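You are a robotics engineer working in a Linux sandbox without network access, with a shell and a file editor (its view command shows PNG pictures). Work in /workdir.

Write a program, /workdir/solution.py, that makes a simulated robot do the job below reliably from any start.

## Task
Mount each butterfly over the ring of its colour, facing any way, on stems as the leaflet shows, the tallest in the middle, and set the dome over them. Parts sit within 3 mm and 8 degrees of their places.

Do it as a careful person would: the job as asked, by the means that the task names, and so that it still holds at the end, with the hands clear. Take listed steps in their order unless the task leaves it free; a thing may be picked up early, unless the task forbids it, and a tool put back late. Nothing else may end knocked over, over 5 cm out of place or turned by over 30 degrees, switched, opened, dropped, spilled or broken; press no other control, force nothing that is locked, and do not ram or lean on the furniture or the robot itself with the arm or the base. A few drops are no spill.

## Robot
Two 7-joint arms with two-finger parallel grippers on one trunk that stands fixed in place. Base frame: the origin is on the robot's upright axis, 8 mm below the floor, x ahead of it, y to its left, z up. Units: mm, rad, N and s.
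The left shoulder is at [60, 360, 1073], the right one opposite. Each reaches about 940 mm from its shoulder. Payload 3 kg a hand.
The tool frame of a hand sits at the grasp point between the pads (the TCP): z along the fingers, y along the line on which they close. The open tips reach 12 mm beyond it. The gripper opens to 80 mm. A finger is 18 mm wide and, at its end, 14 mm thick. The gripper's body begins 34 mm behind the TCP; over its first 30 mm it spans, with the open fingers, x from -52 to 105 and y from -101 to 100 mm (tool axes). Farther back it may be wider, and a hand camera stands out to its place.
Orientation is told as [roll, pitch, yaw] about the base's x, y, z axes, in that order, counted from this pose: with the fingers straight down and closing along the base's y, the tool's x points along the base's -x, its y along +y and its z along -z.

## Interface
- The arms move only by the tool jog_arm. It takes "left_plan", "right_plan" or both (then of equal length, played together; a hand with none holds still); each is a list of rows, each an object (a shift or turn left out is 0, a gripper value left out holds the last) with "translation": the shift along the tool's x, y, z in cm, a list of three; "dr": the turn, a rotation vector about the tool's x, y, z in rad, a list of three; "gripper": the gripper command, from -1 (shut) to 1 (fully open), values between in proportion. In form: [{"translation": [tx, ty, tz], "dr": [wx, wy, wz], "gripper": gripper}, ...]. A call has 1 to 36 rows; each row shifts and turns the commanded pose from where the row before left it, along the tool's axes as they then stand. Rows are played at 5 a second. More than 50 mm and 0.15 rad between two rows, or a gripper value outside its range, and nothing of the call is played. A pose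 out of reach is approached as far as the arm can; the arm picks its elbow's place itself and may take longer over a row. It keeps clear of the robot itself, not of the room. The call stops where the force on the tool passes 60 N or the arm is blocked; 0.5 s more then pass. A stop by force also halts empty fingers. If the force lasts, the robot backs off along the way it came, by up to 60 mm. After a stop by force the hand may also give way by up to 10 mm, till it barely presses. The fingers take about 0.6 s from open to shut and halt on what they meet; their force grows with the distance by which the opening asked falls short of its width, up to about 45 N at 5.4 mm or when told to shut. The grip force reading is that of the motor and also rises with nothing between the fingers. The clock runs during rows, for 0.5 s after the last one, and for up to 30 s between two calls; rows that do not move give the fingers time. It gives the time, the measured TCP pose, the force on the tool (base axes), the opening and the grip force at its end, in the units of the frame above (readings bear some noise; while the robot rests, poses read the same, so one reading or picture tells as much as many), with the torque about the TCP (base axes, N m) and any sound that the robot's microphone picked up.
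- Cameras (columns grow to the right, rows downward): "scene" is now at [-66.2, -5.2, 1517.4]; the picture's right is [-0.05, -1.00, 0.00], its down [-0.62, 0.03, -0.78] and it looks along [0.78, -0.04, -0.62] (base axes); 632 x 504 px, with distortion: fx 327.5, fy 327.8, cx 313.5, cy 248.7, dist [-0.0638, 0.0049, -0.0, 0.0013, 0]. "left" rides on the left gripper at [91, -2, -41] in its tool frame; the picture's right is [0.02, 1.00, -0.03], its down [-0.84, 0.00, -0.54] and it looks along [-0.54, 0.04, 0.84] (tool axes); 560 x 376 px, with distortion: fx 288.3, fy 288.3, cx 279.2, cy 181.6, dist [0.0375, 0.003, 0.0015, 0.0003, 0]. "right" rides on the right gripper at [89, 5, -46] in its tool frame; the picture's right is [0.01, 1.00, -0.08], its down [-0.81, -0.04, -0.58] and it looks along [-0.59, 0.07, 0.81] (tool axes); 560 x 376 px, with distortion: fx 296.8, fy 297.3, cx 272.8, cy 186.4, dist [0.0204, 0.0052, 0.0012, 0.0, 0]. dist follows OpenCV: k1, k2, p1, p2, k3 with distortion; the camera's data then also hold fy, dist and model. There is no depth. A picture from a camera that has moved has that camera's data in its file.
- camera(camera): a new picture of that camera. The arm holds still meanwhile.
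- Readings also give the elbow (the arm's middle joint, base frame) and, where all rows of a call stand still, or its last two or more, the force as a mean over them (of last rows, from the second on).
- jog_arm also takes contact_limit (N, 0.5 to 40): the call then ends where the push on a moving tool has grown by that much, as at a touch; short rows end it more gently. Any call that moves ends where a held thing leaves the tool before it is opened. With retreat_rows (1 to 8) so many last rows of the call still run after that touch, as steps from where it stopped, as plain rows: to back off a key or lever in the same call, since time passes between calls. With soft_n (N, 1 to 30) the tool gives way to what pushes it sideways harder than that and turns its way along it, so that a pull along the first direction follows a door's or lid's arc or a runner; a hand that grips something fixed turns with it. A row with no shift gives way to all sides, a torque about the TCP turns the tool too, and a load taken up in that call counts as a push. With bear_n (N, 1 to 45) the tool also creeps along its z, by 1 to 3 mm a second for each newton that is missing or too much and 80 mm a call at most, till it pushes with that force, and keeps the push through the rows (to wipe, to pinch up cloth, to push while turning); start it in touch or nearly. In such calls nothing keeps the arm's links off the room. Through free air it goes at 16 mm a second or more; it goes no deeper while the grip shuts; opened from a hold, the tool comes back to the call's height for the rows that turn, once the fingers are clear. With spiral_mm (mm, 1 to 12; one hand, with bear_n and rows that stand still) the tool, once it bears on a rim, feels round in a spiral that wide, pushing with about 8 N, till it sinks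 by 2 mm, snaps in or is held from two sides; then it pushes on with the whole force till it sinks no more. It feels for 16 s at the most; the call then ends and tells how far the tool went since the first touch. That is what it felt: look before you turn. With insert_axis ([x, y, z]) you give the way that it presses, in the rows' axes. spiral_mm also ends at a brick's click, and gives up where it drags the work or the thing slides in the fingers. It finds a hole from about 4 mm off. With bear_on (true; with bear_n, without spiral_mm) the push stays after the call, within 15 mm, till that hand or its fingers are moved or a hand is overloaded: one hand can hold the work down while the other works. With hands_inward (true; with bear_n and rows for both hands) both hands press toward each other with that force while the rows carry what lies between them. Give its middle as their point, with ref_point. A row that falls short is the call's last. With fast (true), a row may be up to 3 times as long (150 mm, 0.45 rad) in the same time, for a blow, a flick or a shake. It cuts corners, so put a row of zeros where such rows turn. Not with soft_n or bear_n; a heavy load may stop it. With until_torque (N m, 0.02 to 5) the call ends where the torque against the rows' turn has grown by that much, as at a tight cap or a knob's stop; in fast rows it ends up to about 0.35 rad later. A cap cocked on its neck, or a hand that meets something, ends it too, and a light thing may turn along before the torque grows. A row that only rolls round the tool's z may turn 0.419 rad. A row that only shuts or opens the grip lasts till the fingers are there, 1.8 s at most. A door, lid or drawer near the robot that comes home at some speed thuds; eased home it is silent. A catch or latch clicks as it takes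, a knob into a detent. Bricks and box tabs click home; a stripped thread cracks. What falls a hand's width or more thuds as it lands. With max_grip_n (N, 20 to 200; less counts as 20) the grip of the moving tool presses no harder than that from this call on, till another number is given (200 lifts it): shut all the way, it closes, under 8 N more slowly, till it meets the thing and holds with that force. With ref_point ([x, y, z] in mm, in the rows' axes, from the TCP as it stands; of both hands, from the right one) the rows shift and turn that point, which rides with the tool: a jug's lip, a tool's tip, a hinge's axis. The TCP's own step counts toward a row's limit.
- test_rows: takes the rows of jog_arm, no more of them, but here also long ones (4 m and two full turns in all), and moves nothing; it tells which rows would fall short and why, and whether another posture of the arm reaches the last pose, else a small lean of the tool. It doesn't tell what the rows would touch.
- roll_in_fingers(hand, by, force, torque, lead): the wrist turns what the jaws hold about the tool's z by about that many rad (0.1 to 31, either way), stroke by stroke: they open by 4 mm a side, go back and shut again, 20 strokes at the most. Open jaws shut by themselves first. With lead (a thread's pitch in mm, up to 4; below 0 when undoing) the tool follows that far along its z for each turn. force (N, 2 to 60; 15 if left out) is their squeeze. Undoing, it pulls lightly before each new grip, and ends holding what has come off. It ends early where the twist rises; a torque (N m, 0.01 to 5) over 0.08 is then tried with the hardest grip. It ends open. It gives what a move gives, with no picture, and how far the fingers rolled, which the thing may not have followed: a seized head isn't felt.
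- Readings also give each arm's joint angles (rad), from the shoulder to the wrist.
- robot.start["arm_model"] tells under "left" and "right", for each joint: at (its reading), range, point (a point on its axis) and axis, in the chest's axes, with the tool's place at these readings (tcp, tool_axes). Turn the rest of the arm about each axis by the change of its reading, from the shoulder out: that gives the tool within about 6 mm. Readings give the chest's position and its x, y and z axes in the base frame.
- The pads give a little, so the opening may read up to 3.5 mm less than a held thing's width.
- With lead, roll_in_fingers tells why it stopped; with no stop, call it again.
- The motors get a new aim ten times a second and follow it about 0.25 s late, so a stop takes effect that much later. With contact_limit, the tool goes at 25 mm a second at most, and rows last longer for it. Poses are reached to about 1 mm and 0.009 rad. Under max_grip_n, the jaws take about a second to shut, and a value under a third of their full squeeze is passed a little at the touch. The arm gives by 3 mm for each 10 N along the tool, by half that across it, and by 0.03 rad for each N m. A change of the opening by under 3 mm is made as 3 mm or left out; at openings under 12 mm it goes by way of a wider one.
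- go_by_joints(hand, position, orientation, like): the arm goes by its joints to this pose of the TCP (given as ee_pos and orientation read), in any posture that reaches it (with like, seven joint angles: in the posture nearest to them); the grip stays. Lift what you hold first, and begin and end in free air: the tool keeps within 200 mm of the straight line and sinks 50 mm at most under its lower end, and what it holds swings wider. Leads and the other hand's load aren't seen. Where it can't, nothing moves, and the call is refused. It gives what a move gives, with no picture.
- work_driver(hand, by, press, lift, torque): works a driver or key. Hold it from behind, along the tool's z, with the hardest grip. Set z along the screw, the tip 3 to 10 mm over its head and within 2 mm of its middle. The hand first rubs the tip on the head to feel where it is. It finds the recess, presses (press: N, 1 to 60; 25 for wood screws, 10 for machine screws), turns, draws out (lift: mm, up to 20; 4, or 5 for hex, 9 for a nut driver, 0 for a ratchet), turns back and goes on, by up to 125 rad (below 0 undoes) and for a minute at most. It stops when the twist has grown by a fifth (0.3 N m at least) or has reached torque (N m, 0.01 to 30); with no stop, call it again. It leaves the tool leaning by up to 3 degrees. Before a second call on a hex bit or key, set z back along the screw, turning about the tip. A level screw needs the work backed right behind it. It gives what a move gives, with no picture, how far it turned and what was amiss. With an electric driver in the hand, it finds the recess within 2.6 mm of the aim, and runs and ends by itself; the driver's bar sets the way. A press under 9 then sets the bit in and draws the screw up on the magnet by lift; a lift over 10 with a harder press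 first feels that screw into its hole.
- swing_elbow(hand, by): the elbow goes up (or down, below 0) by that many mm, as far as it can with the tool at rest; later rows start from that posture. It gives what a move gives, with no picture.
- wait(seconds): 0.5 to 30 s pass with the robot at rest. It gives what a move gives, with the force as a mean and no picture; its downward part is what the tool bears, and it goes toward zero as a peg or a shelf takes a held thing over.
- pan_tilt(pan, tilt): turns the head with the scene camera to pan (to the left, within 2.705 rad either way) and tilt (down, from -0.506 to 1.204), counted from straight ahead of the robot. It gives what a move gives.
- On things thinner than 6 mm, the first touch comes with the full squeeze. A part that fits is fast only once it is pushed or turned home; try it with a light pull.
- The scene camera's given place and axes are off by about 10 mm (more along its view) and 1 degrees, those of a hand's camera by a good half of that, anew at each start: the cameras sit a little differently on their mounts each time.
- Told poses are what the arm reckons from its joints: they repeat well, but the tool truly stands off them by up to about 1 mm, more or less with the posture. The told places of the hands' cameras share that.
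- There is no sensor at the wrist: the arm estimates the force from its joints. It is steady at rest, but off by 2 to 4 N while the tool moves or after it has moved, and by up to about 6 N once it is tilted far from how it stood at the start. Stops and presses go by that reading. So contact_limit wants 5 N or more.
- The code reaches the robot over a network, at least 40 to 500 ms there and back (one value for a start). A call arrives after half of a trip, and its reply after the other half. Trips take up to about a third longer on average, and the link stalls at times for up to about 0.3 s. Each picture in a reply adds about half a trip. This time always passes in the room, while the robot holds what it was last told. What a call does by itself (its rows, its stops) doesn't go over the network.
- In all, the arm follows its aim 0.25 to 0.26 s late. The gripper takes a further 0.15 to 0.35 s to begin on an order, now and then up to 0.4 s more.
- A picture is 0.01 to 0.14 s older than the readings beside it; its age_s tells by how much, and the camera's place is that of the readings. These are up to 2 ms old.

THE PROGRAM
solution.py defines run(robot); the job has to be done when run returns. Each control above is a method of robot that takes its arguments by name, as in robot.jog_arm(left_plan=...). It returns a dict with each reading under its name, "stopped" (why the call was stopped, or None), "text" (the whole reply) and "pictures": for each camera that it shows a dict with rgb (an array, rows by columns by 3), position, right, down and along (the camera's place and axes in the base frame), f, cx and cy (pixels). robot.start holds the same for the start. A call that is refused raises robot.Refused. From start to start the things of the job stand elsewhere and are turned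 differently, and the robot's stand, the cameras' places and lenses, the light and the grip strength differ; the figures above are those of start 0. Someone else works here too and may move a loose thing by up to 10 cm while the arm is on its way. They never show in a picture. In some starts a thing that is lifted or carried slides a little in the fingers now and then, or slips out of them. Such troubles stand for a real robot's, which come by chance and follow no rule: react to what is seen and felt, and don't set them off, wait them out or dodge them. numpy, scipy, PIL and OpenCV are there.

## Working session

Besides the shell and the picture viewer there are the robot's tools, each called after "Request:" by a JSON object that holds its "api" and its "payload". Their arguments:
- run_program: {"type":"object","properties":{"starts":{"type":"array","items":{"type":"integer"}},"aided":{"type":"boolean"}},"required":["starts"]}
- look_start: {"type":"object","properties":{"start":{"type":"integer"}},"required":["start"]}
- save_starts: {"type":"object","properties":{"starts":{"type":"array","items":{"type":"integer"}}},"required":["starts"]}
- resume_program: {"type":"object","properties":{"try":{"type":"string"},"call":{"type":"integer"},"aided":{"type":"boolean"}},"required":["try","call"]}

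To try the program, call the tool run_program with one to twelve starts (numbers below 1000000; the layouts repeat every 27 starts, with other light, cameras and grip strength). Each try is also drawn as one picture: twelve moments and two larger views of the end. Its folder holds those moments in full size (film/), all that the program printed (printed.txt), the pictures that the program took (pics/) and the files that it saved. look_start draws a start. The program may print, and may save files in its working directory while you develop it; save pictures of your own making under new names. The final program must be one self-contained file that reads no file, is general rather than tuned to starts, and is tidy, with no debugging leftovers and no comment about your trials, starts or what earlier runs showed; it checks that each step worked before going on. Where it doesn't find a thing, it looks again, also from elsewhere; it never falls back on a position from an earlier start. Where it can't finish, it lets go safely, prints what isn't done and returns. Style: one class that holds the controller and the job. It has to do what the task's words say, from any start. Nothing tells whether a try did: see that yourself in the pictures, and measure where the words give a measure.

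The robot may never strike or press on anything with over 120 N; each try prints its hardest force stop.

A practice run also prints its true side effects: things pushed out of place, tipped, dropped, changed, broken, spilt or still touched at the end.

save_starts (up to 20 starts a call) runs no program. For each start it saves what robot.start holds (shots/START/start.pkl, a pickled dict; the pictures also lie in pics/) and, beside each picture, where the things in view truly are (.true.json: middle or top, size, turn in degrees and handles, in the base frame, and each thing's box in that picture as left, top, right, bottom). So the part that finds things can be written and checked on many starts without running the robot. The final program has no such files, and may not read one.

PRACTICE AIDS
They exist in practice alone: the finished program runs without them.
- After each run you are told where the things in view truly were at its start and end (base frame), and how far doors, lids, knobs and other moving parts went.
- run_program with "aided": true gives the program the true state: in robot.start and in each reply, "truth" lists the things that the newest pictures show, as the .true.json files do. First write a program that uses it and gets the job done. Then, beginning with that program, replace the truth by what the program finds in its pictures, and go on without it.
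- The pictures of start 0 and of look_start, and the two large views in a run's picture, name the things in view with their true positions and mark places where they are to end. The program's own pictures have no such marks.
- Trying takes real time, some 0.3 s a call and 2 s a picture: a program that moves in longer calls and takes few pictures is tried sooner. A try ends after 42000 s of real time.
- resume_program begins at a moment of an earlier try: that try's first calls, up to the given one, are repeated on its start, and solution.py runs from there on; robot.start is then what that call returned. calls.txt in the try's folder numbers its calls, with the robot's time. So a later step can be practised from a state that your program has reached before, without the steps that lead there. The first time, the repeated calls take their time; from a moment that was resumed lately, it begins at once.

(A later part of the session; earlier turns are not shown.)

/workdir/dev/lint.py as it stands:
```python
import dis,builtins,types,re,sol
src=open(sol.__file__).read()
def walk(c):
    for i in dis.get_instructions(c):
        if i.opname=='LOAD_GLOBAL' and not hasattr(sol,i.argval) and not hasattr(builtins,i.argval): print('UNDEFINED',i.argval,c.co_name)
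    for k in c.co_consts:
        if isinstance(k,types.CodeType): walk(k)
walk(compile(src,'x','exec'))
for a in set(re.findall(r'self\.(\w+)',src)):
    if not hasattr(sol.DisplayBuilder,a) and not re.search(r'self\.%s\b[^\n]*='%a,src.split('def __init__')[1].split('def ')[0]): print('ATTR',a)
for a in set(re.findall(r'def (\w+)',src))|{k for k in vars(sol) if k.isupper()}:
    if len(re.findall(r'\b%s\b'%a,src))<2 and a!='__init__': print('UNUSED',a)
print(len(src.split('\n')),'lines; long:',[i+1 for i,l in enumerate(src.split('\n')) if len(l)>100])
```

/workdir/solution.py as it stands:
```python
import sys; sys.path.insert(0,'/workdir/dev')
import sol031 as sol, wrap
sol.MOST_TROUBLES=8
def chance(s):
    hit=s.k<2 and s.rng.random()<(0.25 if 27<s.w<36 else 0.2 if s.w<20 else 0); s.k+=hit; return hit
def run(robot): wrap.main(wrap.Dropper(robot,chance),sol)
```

```bash
cd /workdir; ls; ls runs | tail -20; cat mk.sh; wc -l src/*; cat src/a_head.py src/b_more.py
```

```text
dev
mk.sh
pics
runs
shots
solution.py
src
start0
tab.py
027_start180
028_start180
029_start164
029_start170
029_start180
029_start181
029_start183
029_start186
030_start187
030_start188
030_start190
030_start191
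030_start192
030_start193
031_start194
031_start195
031_start196
031_start197
031_start198
031_start199
cd /workdir; cat src/*.py > dev/sol.py; python -m py_compile dev/sol.py || exit 1
if [ "$1" = final ]; then cp dev/sol.py solution.py; else cat > solution.py <<'F'
import sys; sys.path.insert(0,'/workdir/dev')
import sol, wrap
def run(robot): wrap.main(robot,sol)
F
fi
cd dev; python lint.py
  331 src/a_head.py
   84 src/b_more.py
  174 src/c_see.py
  194 src/d_find.py
  201 src/e_plan.py
  124 src/f_move.py
  479 src/g_job.py
 1587 total
"""Assemble the butterfly display: stems into the plinth, butterflies onto them, the dome on top.

Lengths are in mm and angles in rad. Poses are 4 x 4 matrices in the base frame. The kit's
measures are nominal; its true scale and every place are measured in the pictures.
"""
import colorsys
from collections import namedtuple
from contextlib import suppress
from itertools import product
from types import SimpleNamespace

import cv2
import numpy as np
from numpy.linalg import inv, norm
from scipy.ndimage import maximum_filter
from scipy.optimize import linear_sum_assignment
from scipy.spatial.distance import cdist
from scipy.spatial.transform import Rotation

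UP = np.array([0.0, 0.0, 1.0])
HALF_TURN = np.diag([-1.0, -1.0, 1.0, 1.0])
HANDS = ("left", "right")

# The leaflet's plan, and the hue (degrees) of each colour but white.
STEM_OF_RING = {"blue": "tall", "green": "medium", "red": "medium", "purple": "medium",
                "white": "short", "yellow": "short", "orange": "short"}
HUES = {"red": 5, "orange": 32, "yellow": 54, "green": 125, "blue": 222, "purple": 295}

# The kit. The plinth's origin is the middle of its felt, with x away from the label; a stem's
# is the shoulder that it sits on; a butterfly's is its foot, with y along its body; the dome's
# is the middle of its rim. Turned shapes are lists of (radius, bottom, top).
PLINTH_RADIUS, FELT_RADIUS, RING_RADIUS, DOME_STEP = 94, 76.3, 12.3, 7
RINGS = np.array([(0, 0, 0)] + [(49.8 * np.cos(a), 49.8 * np.sin(a), 0)
                                for a in np.radians(np.arange(30, 360, 60))])
# Level tops in the plinth's frame, lowest first: (x from, to, y from, to, z).
DESK, TRAY = (-145, 400, -900, 900, -33.3), (-110, 110, -419, 326, -21.7)
RACK, PEG_HEIGHT = (66, 91, -405, -124, -7.8), 8
STEM_LENGTHS = {"short": 16, "medium": 39, "tall": 62}
STEM_RADIUS, TENON, PIN = 5.75, 12, 9.5
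TURNED = {kind: [(3.9, -TENON, 0), (STEM_RADIUS, 0, length), (2.5, length, length + PIN - 1)]
          for kind, length in STEM_LENGTHS.items()}
TURNED["dome"] = TURNED["knob"] = [(11.75, 116, 117), (11.75, 126, 139), (8.5, 143, 144)]
WINGS = [[(3.4, 1.7), (13.8, 0.7), (17.9, 5.2), (20.3, 11.5), (19.3, 14.8), (14.6, 14.5),
          (8.2, 10.7), (3.5, 6.2)],
         [(2.9, -7), (5.6, -12.7), (10.2, -14.8), (14.5, -11.8), (15.7, -6.7), (13.1, -2.6),
          (2.9, -1.7)]]
WING_ROOT, WING_SLOPE, SOCKET = 14.9, 0.32, [(5.6, 0, 10.5)]
DOME_RADIUS, KNOB = 84, 132
LEAFLET_LEAN, LEAFLET_ASPECT = 0.47, 0.72
CLUTTER_FREE, CLUTTER_HEIGHT = (-400, 150, -490, 430), 35

# How to hold a part: its width, then the plays of each open finger and the heights, best first.
GRIPS = {"short": (11.5, (6, 3), (9, 14)), "medium": (11.5, (6, 3), (25, 35)),
         "tall": (11.5, (6, 3), (48, 58)), "butterfly": (32, (5,), (9, 15)),
         "dome": (23.5, (12,), (131,)), "wings": (46, (5,), (0,)), "flank": (32, (3,), (0,)),
         "tenon": (7.8, (3,), (0, -5)), "pin": (5, (3.5,), (0, 4)),
         "short ends": (37.5, (4,), (0, 5, -5)), "medium ends": (60.5, (4,), (0, 5, -5))}
# Other holds for putting an awkward part aside: the grip, and its place and turn on the part.
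HOLDS = {"butterfly": [("flank", (5, 0, 15)), ("flank", (-5, 0, 15)), ("flank", (0, 0, 21)),
                       ("wings", (2.5, 1.3, 18), 2.07 * UP), ("wings", (-2.5, 1.3, 18), 1.07 * UP),
                       ("wings", (0, 9, 20), 1.57 * UP)],
         "short": [("short ends", 6.7 * UP, (1.57, 0, 0)), ("tenon", -11 * UP), ("pin", 26 * UP)],
         "medium": [("medium ends", 18 * UP, (1.57, 0, 0)), ("tenon", -11 * UP), ("pin", 49 * UP)],
         "tall": [("tenon", -11 * UP), ("pin", 72 * UP)]}
# An awkward butterfly is set down at one of these turns, from which it tips to an easier one.
RIGHTINGS = [(0, 0, 0), (-0.25, 0, 0), (-0.8, 0, 0), (0, 1.7, 0), (0, -1.7, 0)]
AIM_HEIGHTS = {**dict.fromkeys(GRIPS, 62), "dome": 116}
# Gaps that the hand keeps from things: by choice, where it is tight, and as a last resort.
ROOMY, TIGHT, BRUSHING = 2.5, 0.5, -3
RELAY_COST, MOST_TROUBLES, MOST_MOVES = 4, 20, 80

# The robot. Boxes are (x from, to, |y| from, to, z from, to) in the tool's frame; the fingers'
# count from the pads' faces and the camera's from its lens.
DOWNWARD = np.diag([-1.0, 1.0, -1.0, 1.0])
UPPER_ARM, FOREARM, FOREARM_KINK, REACH = 326.6, 392.8, 0.21, 711
WRIST_OFFSET, HAND_LENGTH = 88, 207
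FINGER_BOXES = np.array([(-9, 9, 0, 14, -14, 12), (-10.5, 10.5, 0, 26, -34, -14)])
HAND_BOXES = np.array([(-21, 21, -102, 102, -80, -34), (-32, 32, -102, 102, -103, -80),
                       (-52, -21, -17, 17, -82, -44), (21, 80, -15, 15, -100, -64),
                       (-50, 50, -90, 90, -260, -103)])
CAMERA_BOX = np.array([(-18, 24, -28, 28, -42, 1)])
PAD_POINT, APPROACH = 7, (0, 12, 28, 60, 120)
PARKED = {"left": (300, 600, 1180), "right": (300, -600, 1180)}
READY = {"left": (620, 330, 1150), "right": (620, -330, 1150)}
ELBOW_UP = (0, 0.1, 0, 1.8, 0, 1.2, 0)

# Each hand's survey views: the place along the tray, and the heading, dip and distance to it.
STATIONS = {"left": [(0, 0.9, 1.3, 270), (270, 0.3, 0.9, 350), (200, -1.0, 1.0, 350),
                     (0, -1.5, 1.25, 290), (-150, -0.6, 0.7, 340)],
            "right": [(-60, 0.7, 0.75, 330), (-230, 1.5, 1.3, 290), (-230, 0.0, 0.7, 340),
                      (-410, 0.2, 0.95, 310), (-370, -1.0, 1.1, 300)]}

# How to look for a part, standing or fallen: heights over the ground, spots to try, leeway.
SEARCHES = {("butterfly", False): ([25], 12, (4.5, 4.5, 0)),
            ("butterfly", True): ([12], 8, (7.5, 7.5, 0)),
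            ("dome", False): ([122, 128, 134], 4, (6, 6, 0)),
            **{(kind, False): ([17, 23], 20, (4.5, 4.5, 0)) for kind in STEM_LENGTHS},
            **{(kind, True): ([6], 10, (length / 2 + 3, 3, 0))
               for kind, length in STEM_LENGTHS.items()}}
# The turns at which a fallen part rests. A butterfly's: on a side, leaning, on its head or back.
FALLS = {"butterfly": [(0.21, 0.99, 0), (0.21, -0.99, 0), (0, 0.4, 0), (0, -0.4, 0), (0.7, 0, 0),
                       (-0.72, 0.36, 0), (-0.72, -0.36, 0), (-1.57, 0, 0), (3.1, 0, 0)],
         **dict.fromkeys(STEM_LENGTHS, [(0, np.pi / 2 + lean, 0) for lean in (0, 0.35, -0.35)])}

# Kinds of edge: the picture's layer, and weights for samples inside, on and outside the edge,
# scaled so that a plain edge answers with 1 or more.
BRASS_EDGE, PAINT_EDGE, FELT_EDGE, BRASS_LINE = range(4)
EDGE_LAYER = np.array([0, 1, 2, 0])
EDGE_TAPS = np.array([(12, 0, -12), (3, 0, -3), (8, 0, -8), (-15, 30, -15)])
EDGE_GAPS = np.array([1, 1, 1, 2])


def frame(position=(0, 0, 0), turn=(0, 0, 0)):
    """The pose with this position and rotation vector."""
    pose = np.eye(4)
    pose[:3, :3] = Rotation.from_rotvec(turn).as_matrix()
    pose[:3, 3] = position
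    return pose


def transform(pose, points):
    return np.asarray(points, float) @ pose[:3, :3].T + pose[:3, 3]


def unit(vectors):
    return vectors / np.maximum(norm(vectors, axis=-1, keepdims=True), 1e-9)


def dot(first, second):
    return (first * second).sum(-1, keepdims=True)


def yaw_of(pose):
    return np.arctan2(pose[1, 0], pose[0, 0])


def angle_between(first, second):
    return np.arccos(np.clip((first[:3, :3] * second[:3, :3]).sum() / 2 - 0.5, -1, 1))


def raised(pose, height):
    return frame(height * UP) @ pose


def turned(pose):
    """A pose turned on its spot about the upright, in steps of 10 degrees."""
    return np.array([frame(pose[:3, 3], yaw * UP) @ frame(-pose[:3, 3]) @ pose
                     for yaw in np.radians(np.arange(0, 360, 10))])


def alike(kind, pose):
    """The poses of a part that are all one to the fingers."""
    standing_round = kind == "dome" or (kind in STEM_LENGTHS and pose[2, 2] > 0.99)
    return pose @ turned(np.eye(4)) if standing_round else np.array([pose, pose @ HALF_TURN])


def lattice(xs, ys, zs):
    """All points with these coordinates, as an array indexed by x, y and z."""
    return np.stack(np.meshgrid(xs, ys, zs, indexing="ij"), -1).astype(float)


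def around(reach, step):
    return step * np.arange(-round(reach / step), round(reach / step) + 1)


def camera_pose(picture):
    axes = np.column_stack([picture["right"], picture["down"], picture["along"]])
    return frame(picture["position"], Rotation.from_matrix(axes).as_rotvec())


def project(view, points):
    """The pixels at which a view shows these points."""
    local = (points - view.pose[:3, 3]) @ view.pose[:3, :3]
    depth = np.maximum(local[..., 2], 1.0)
    x, y = local[..., 0] / depth, local[..., 1] / depth
    k1, k2, p1, p2, k3 = view.dist
    r2 = np.minimum(x * x + y * y, 2.5)
    gain = 1 + r2 * (k1 + r2 * (k2 + r2 * k3)) + np.clip(2 * (p1 * y + p2 * x), -0.1, 0.1)
    return np.stack([x * gain + p2 * r2, y * gain + p1 * r2], -1) * view.focal + view.centre


def sample(image, pixels):
    """The image's values at these pixels; NaN outside of it."""
    flat = pixels.reshape(len(pixels), -1, 2).astype(np.float32)
    values = cv2.remap(image, flat, None, cv2.INTER_LINEAR, borderValue=(np.nan,) * 4)
    return values.reshape(pixels.shape[:-1] + image.shape[2:])


def edge_answer(view, pixels, normals, kinds, gap):
    """How strongly edges of the given kinds and normals show at the pixels (tries x edges x 2)."""
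    answer = 0
    for side, weight in zip((-gap, 0, gap), EDGE_TAPS[kinds].T):
        if weight.any():
            layers = sample(view.layers, pixels + side * EDGE_GAPS[kinds, None] * normals)
            answer = answer + weight * layers[:, np.arange(len(kinds)), EDGE_LAYER[kinds]]
    return answer


def bar_cue(view, layers, points, axis, radius):
    """How plainly a view shows a brass bar with this axis and radius at each point."""
    pixels = project(view, points)
    across = project(view, points + unit(np.cross(points - view.pose[:3, 3], axis))) - pixels
    steps = [sample(layers[..., 0], pixels + side * (radius - 2.75) * across)
             - sample(layers[..., 0], pixels + side * (radius + 2.75) * across) for side in (1, -1)]
    return np.clip(12 * np.minimum(*steps), 0, 1)


def wing_cue(view, layers, points, fallen):
    """How plainly a view shows a butterfly's dark veins or, if it is fallen, any edge at all."""
    shape, size = (cv2.MORPH_GRADIENT, 5) if fallen else (cv2.MORPH_BLACKHAT, 9)
    lines = cv2.morphologyEx(np.nan_to_num(view.layers[..., 1]), shape, np.ones((size, size)))
    return sample(np.clip(2 * lines - 0.2, 0, 1) + 0 * layers[..., 0], project(view, points))


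def pooled(views, cues, points):
    """The mean of the views' cues at the points; near views count most."""
    weights = [np.isfinite(cue) * np.minimum(400 / norm(points - view.pose[:3, 3], axis=-1), 1) ** 4
               for view, cue in zip(views, cues)]
    return np.nansum(np.multiply(weights, cues), axis=0) / (0.5 + np.sum(weights, axis=0))


def edges(points, along, outward, kind):
    """Rows of an outline: a point, the edge's direction, the way out of the shape, the kind."""
    return np.column_stack([*np.broadcast_arrays(points, along, outward),
                            np.full(len(points), kind)])


def compass(count, first=0.0):
    angles = first + np.arange(count) * 2 * np.pi / count
    return np.column_stack([np.cos(angles), np.sin(angles), np.zeros(count)])


def circle_edges(middle, radius, count, kind):
    outward = compass(count)
    return edges(middle + radius * outward, np.cross(UP, outward), outward, kind)


def turned_edges(sections, eye):
    """The silhouette of a turned brass shape, as seen from the eye."""
    rows = []
    for radius, bottom, top in sections:
        heights = np.linspace(bottom + 1, top - 1, int((top - bottom) / 2))[:, None]
        half = np.arccos(radius / max(np.hypot(*eye[:2]), radius))
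        for angle in np.arctan2(eye[1], eye[0]) + np.array([-half, half]):
            outward = compass(1, angle)
            rows.append(edges(radius * outward + heights * UP, UP, outward, BRASS_EDGE))
        rows += [circle_edges(z * UP, radius, int(4 * radius), BRASS_EDGE) for z in (bottom, top)]
    rows = np.vstack(rows)
    beside = rows[:, :3] + 0.3 * rows[:, 6:9]
    slant = (beside - eye)[:, :2] / ((beside - eye)[:, 2:] + 1e-9)
    nearest = beside[:, 2] - (beside[:, :2] * slant).sum(1) / (slant ** 2).sum(1)
    free = np.ones(len(rows), bool)
    for radius, bottom, top in sections:
        rise = np.clip(nearest, bottom, top) - beside[:, 2]
        free &= norm(beside[:, :2] + slant * rise[:, None], axis=1) > radius
    return rows[free]


def wing_edges():
    """The borders of a butterfly's four coloured fields."""
    rows = []
    for wing, side in product(WINGS, (1, -1)):
        corners = np.array([(side * x, y, WING_ROOT + WING_SLOPE * x) for x, y in wing])
        for start, end in zip(corners, corners[1:]):
            count = round(norm(end - start) / 2)
            points = start + (np.arange(count)[:, None] + 0.5) / count * (end - start)
            along = unit(end - start)
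            outward = side * np.cross(along, (-side * WING_SLOPE, 0, 1))
            rows.append(edges(points, along, outward, PAINT_EDGE))
    return np.vstack(rows)


PAINTED = {"butterfly": wing_edges(),
           "plinth": np.vstack([circle_edges(ring + 0.7 * UP, RING_RADIUS, 28, PAINT_EDGE)
                                for ring in RINGS]
                               + [circle_edges(0, FELT_RADIUS, 90, FELT_EDGE)])}
PAINTED["dome"] = PAINTED["rim"] = circle_edges(1.5 * UP, DOME_RADIUS, 120, BRASS_LINE)


def fallen_edges(eye):
    """The edges of a fallen butterfly's fields and socket that its wings leave in view."""
    rows = np.vstack([PAINTED["butterfly"], turned_edges(SOCKET, eye)])
    for side in (1, -1):
        points, normal = rows[:, :3], np.array([-side * WING_SLOPE, 0, 1])
        rays = unit(eye - points)
        reach = (WING_ROOT - points @ normal) / (rays @ normal + 1e-9)
        x, y, _ = (points + reach[:, None] * rays).T
        edge_on = (abs(reach) < 0.1) & (abs(rays @ normal) < 0.3)
        rows = rows[~edge_on & ((reach < 0.1) | (abs(side * x - 9) > 10) | (abs(y) > 15))]
    return rows


def plinth_colours(rgb):
    """Layers in which green felt, dark wood and bright rings differ under any light."""
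    red, green, blue = np.moveaxis(rgb, -1, 0)
    total = red + green + blue + 60
    return np.stack([np.clip(4 * (2 * green - red - blue) / total, -0.6, 1),
                     np.clip(4 * (green - red) / total, -0.6, 0.3),
                     0.8 * np.log(rgb.max(-1) + 30)], -1)


def match_plinth(view, xs, ys, zs):
    """The score and pose of the best match of a drawn plinth over a grid of places."""
    step = xs[1] - xs[0]
    patch = lattice(around(90, step), around(90, step), [0])[:, :, 0]
    radius, half = norm(patch, axis=-1), len(patch) // 2
    disc = (radius < 90).astype(np.float32)
    drawings = {}
    for yaw in np.radians(np.arange(-30, 30, 5)):
        ring = norm(patch[:, :, None] - transform(frame(turn=yaw * UP), RINGS), axis=-1).min(-1)
        rgb = np.full(patch.shape, (75, 40, 30), np.float32)
        rgb[radius < FELT_RADIUS] = (100, 135, 70)
        rgb[ring < RING_RADIUS] = (205, 190, 180)
        rgb[ring < 5] = (40, 30, 20)
        layers = plinth_colours(cv2.GaussianBlur(rgb, (0, 0), 0.7))
        layers = (layers - layers[disc > 0].mean(0)) * disc[..., None]
        drawings[yaw] = layers / norm(layers)
    best = (0, None)
    for z in zs:
        grid = lattice(xs, ys, [z])[:, :, 0]
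        seen = plinth_colours(np.nan_to_num(sample(view.rgb, project(view, grid)), nan=90))
        variance = (cv2.filter2D((seen ** 2).sum(-1), -1, disc)
                    - (cv2.filter2D(seen, -1, disc) ** 2).sum(-1) / disc.sum())
        spread = np.sqrt(np.maximum(variance, 0) + 0.05 * disc.sum())[half:-half, half:-half]
        for yaw, drawing in drawings.items():
            _, score, _, (column, row) = cv2.minMaxLoc(
                cv2.matchTemplate(seen, drawing, cv2.TM_CCORR) / spread)
            if score > best[0]:
                best = (score, frame(grid[row + half, column + half], yaw * UP))
    return best


def motion_rows(line, pivot):
    """How far each edge moves outward (px) with shifts along and turns about a pivot's axes."""
    slopes = line.slopes @ pivot[:3, :3]
    return np.column_stack([slopes, np.cross(transform(inv(pivot), line.points), slopes)])


def robust_step(rows, lines, state, freedom):
    """A least-squares step onto the measured edges that heeds no strays, and the agreeing share."""
    offsets = np.concatenate([line.offsets for line in lines])
    plain = np.concatenate([line.weights for line in lines])
    rows, pull = rows * freedom, state / np.maximum(freedom, 1e-9)
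    misses = offsets
    for width in (3, 1.5, 1, 0.7, 0.7):
        weighted = rows.T * (4 * plain / (1 + (misses / width) ** 2) ** 2)
        step = np.linalg.solve(weighted @ rows + np.eye(len(pull)), weighted @ offsets - pull)
        misses = offsets - rows @ step
    return step * freedom, plain[abs(misses) < 1].sum() / (len(plain) + 5)


def stem_balls(kind):
    return np.array([(0, 0, z, radius) for radius, bottom, top in TURNED[kind]
                     for z in np.linspace(bottom + 2, top - 1, int((top - bottom) / 4) + 1)])


def butterfly_balls():
    wings = [(side * x, y, WING_ROOT + WING_SLOPE * x - 1, 4) for side in (1, -1) for x, y in
             ((7, 3), (8, 9), (13, 12), (19, 13), (18, 7), (13, 3), (7, -4), (13, -5), (13, -11),
              (8, -12))]
    body = [(0, y, 17, 3.5) for y in around(13, 6.5)]
    return np.array(wings + body + [(0, 0, 5, 6.5), (0, 0, 10, 6.5)])


def dome_balls():
    hoops = [(81, z) for z in range(4, 80, 15)] + [(76, 90), (66, 101), (52, 108), (30, 113)]
    return np.array([(*(radius * way + z * UP), 5) for radius, z in hoops for way in compass(32)]
                    + [(0, 0, 132, 14)])


def leaflet_balls(right, left):
    """Spheres just behind the face of the leaflet that stands between two points."""
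    across, width = left - right, norm(left - right)
    foot = frame((left + right) / 2, np.arctan2(-across[0], across[1]) * UP)
    face = lattice([11], np.linspace(-1, 1, 32) * (width / 2 - 11),
                   np.arange(5, LEAFLET_ASPECT * width, 12))
    points = transform(foot @ frame(turn=(0, LEAFLET_LEAN, 0)), face.reshape(-1, 3))
    return np.column_stack([points, np.full(len(points), 14)])


BALLS = {"butterfly": butterfly_balls(), "dome": dome_balls(),
         **{kind: stem_balls(kind) for kind in STEM_LENGTHS}}

# A part to be mounted at a place in the plinth's frame, once the jobs that it needs are done.
Job = namedtuple("Job", "name kind colour place needs")


class DisplayBuilder:
    """Finds the kit, plans each grasp, and builds the display step by step."""

    def __init__(self, robot):
        self.robot = robot
        self.reading = robot.start
        self.mounts = {camera: np.zeros(6) for camera in (*HANDS, "scene")}
        self.scale = 1.0
        self.parts = []
        self.forgotten = []
        self.failed = []
        self.eased = []
        self.stalls = []
        self.plinth = None
        self.leaflet = np.zeros((0, 4))
        self.pegs = np.zeros((0, 3))
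        self.steps = []
        self.troubles = 0
        self.costs = {}
        self.margin = ROOMY
        self.held = None
        self.working = None
        self.shoulders, self.lenses = {}, {}
        for hand in HANDS:
            self.shoulders[hand] = np.add(robot.start["chest position"], np.dot(
                robot.start["arm_model"][hand]["point"][0], robot.start["chest axes"]))
            self.lenses[hand] = inv(self.tool(hand)) @ camera_pose(robot.start["pictures"][hand])
```

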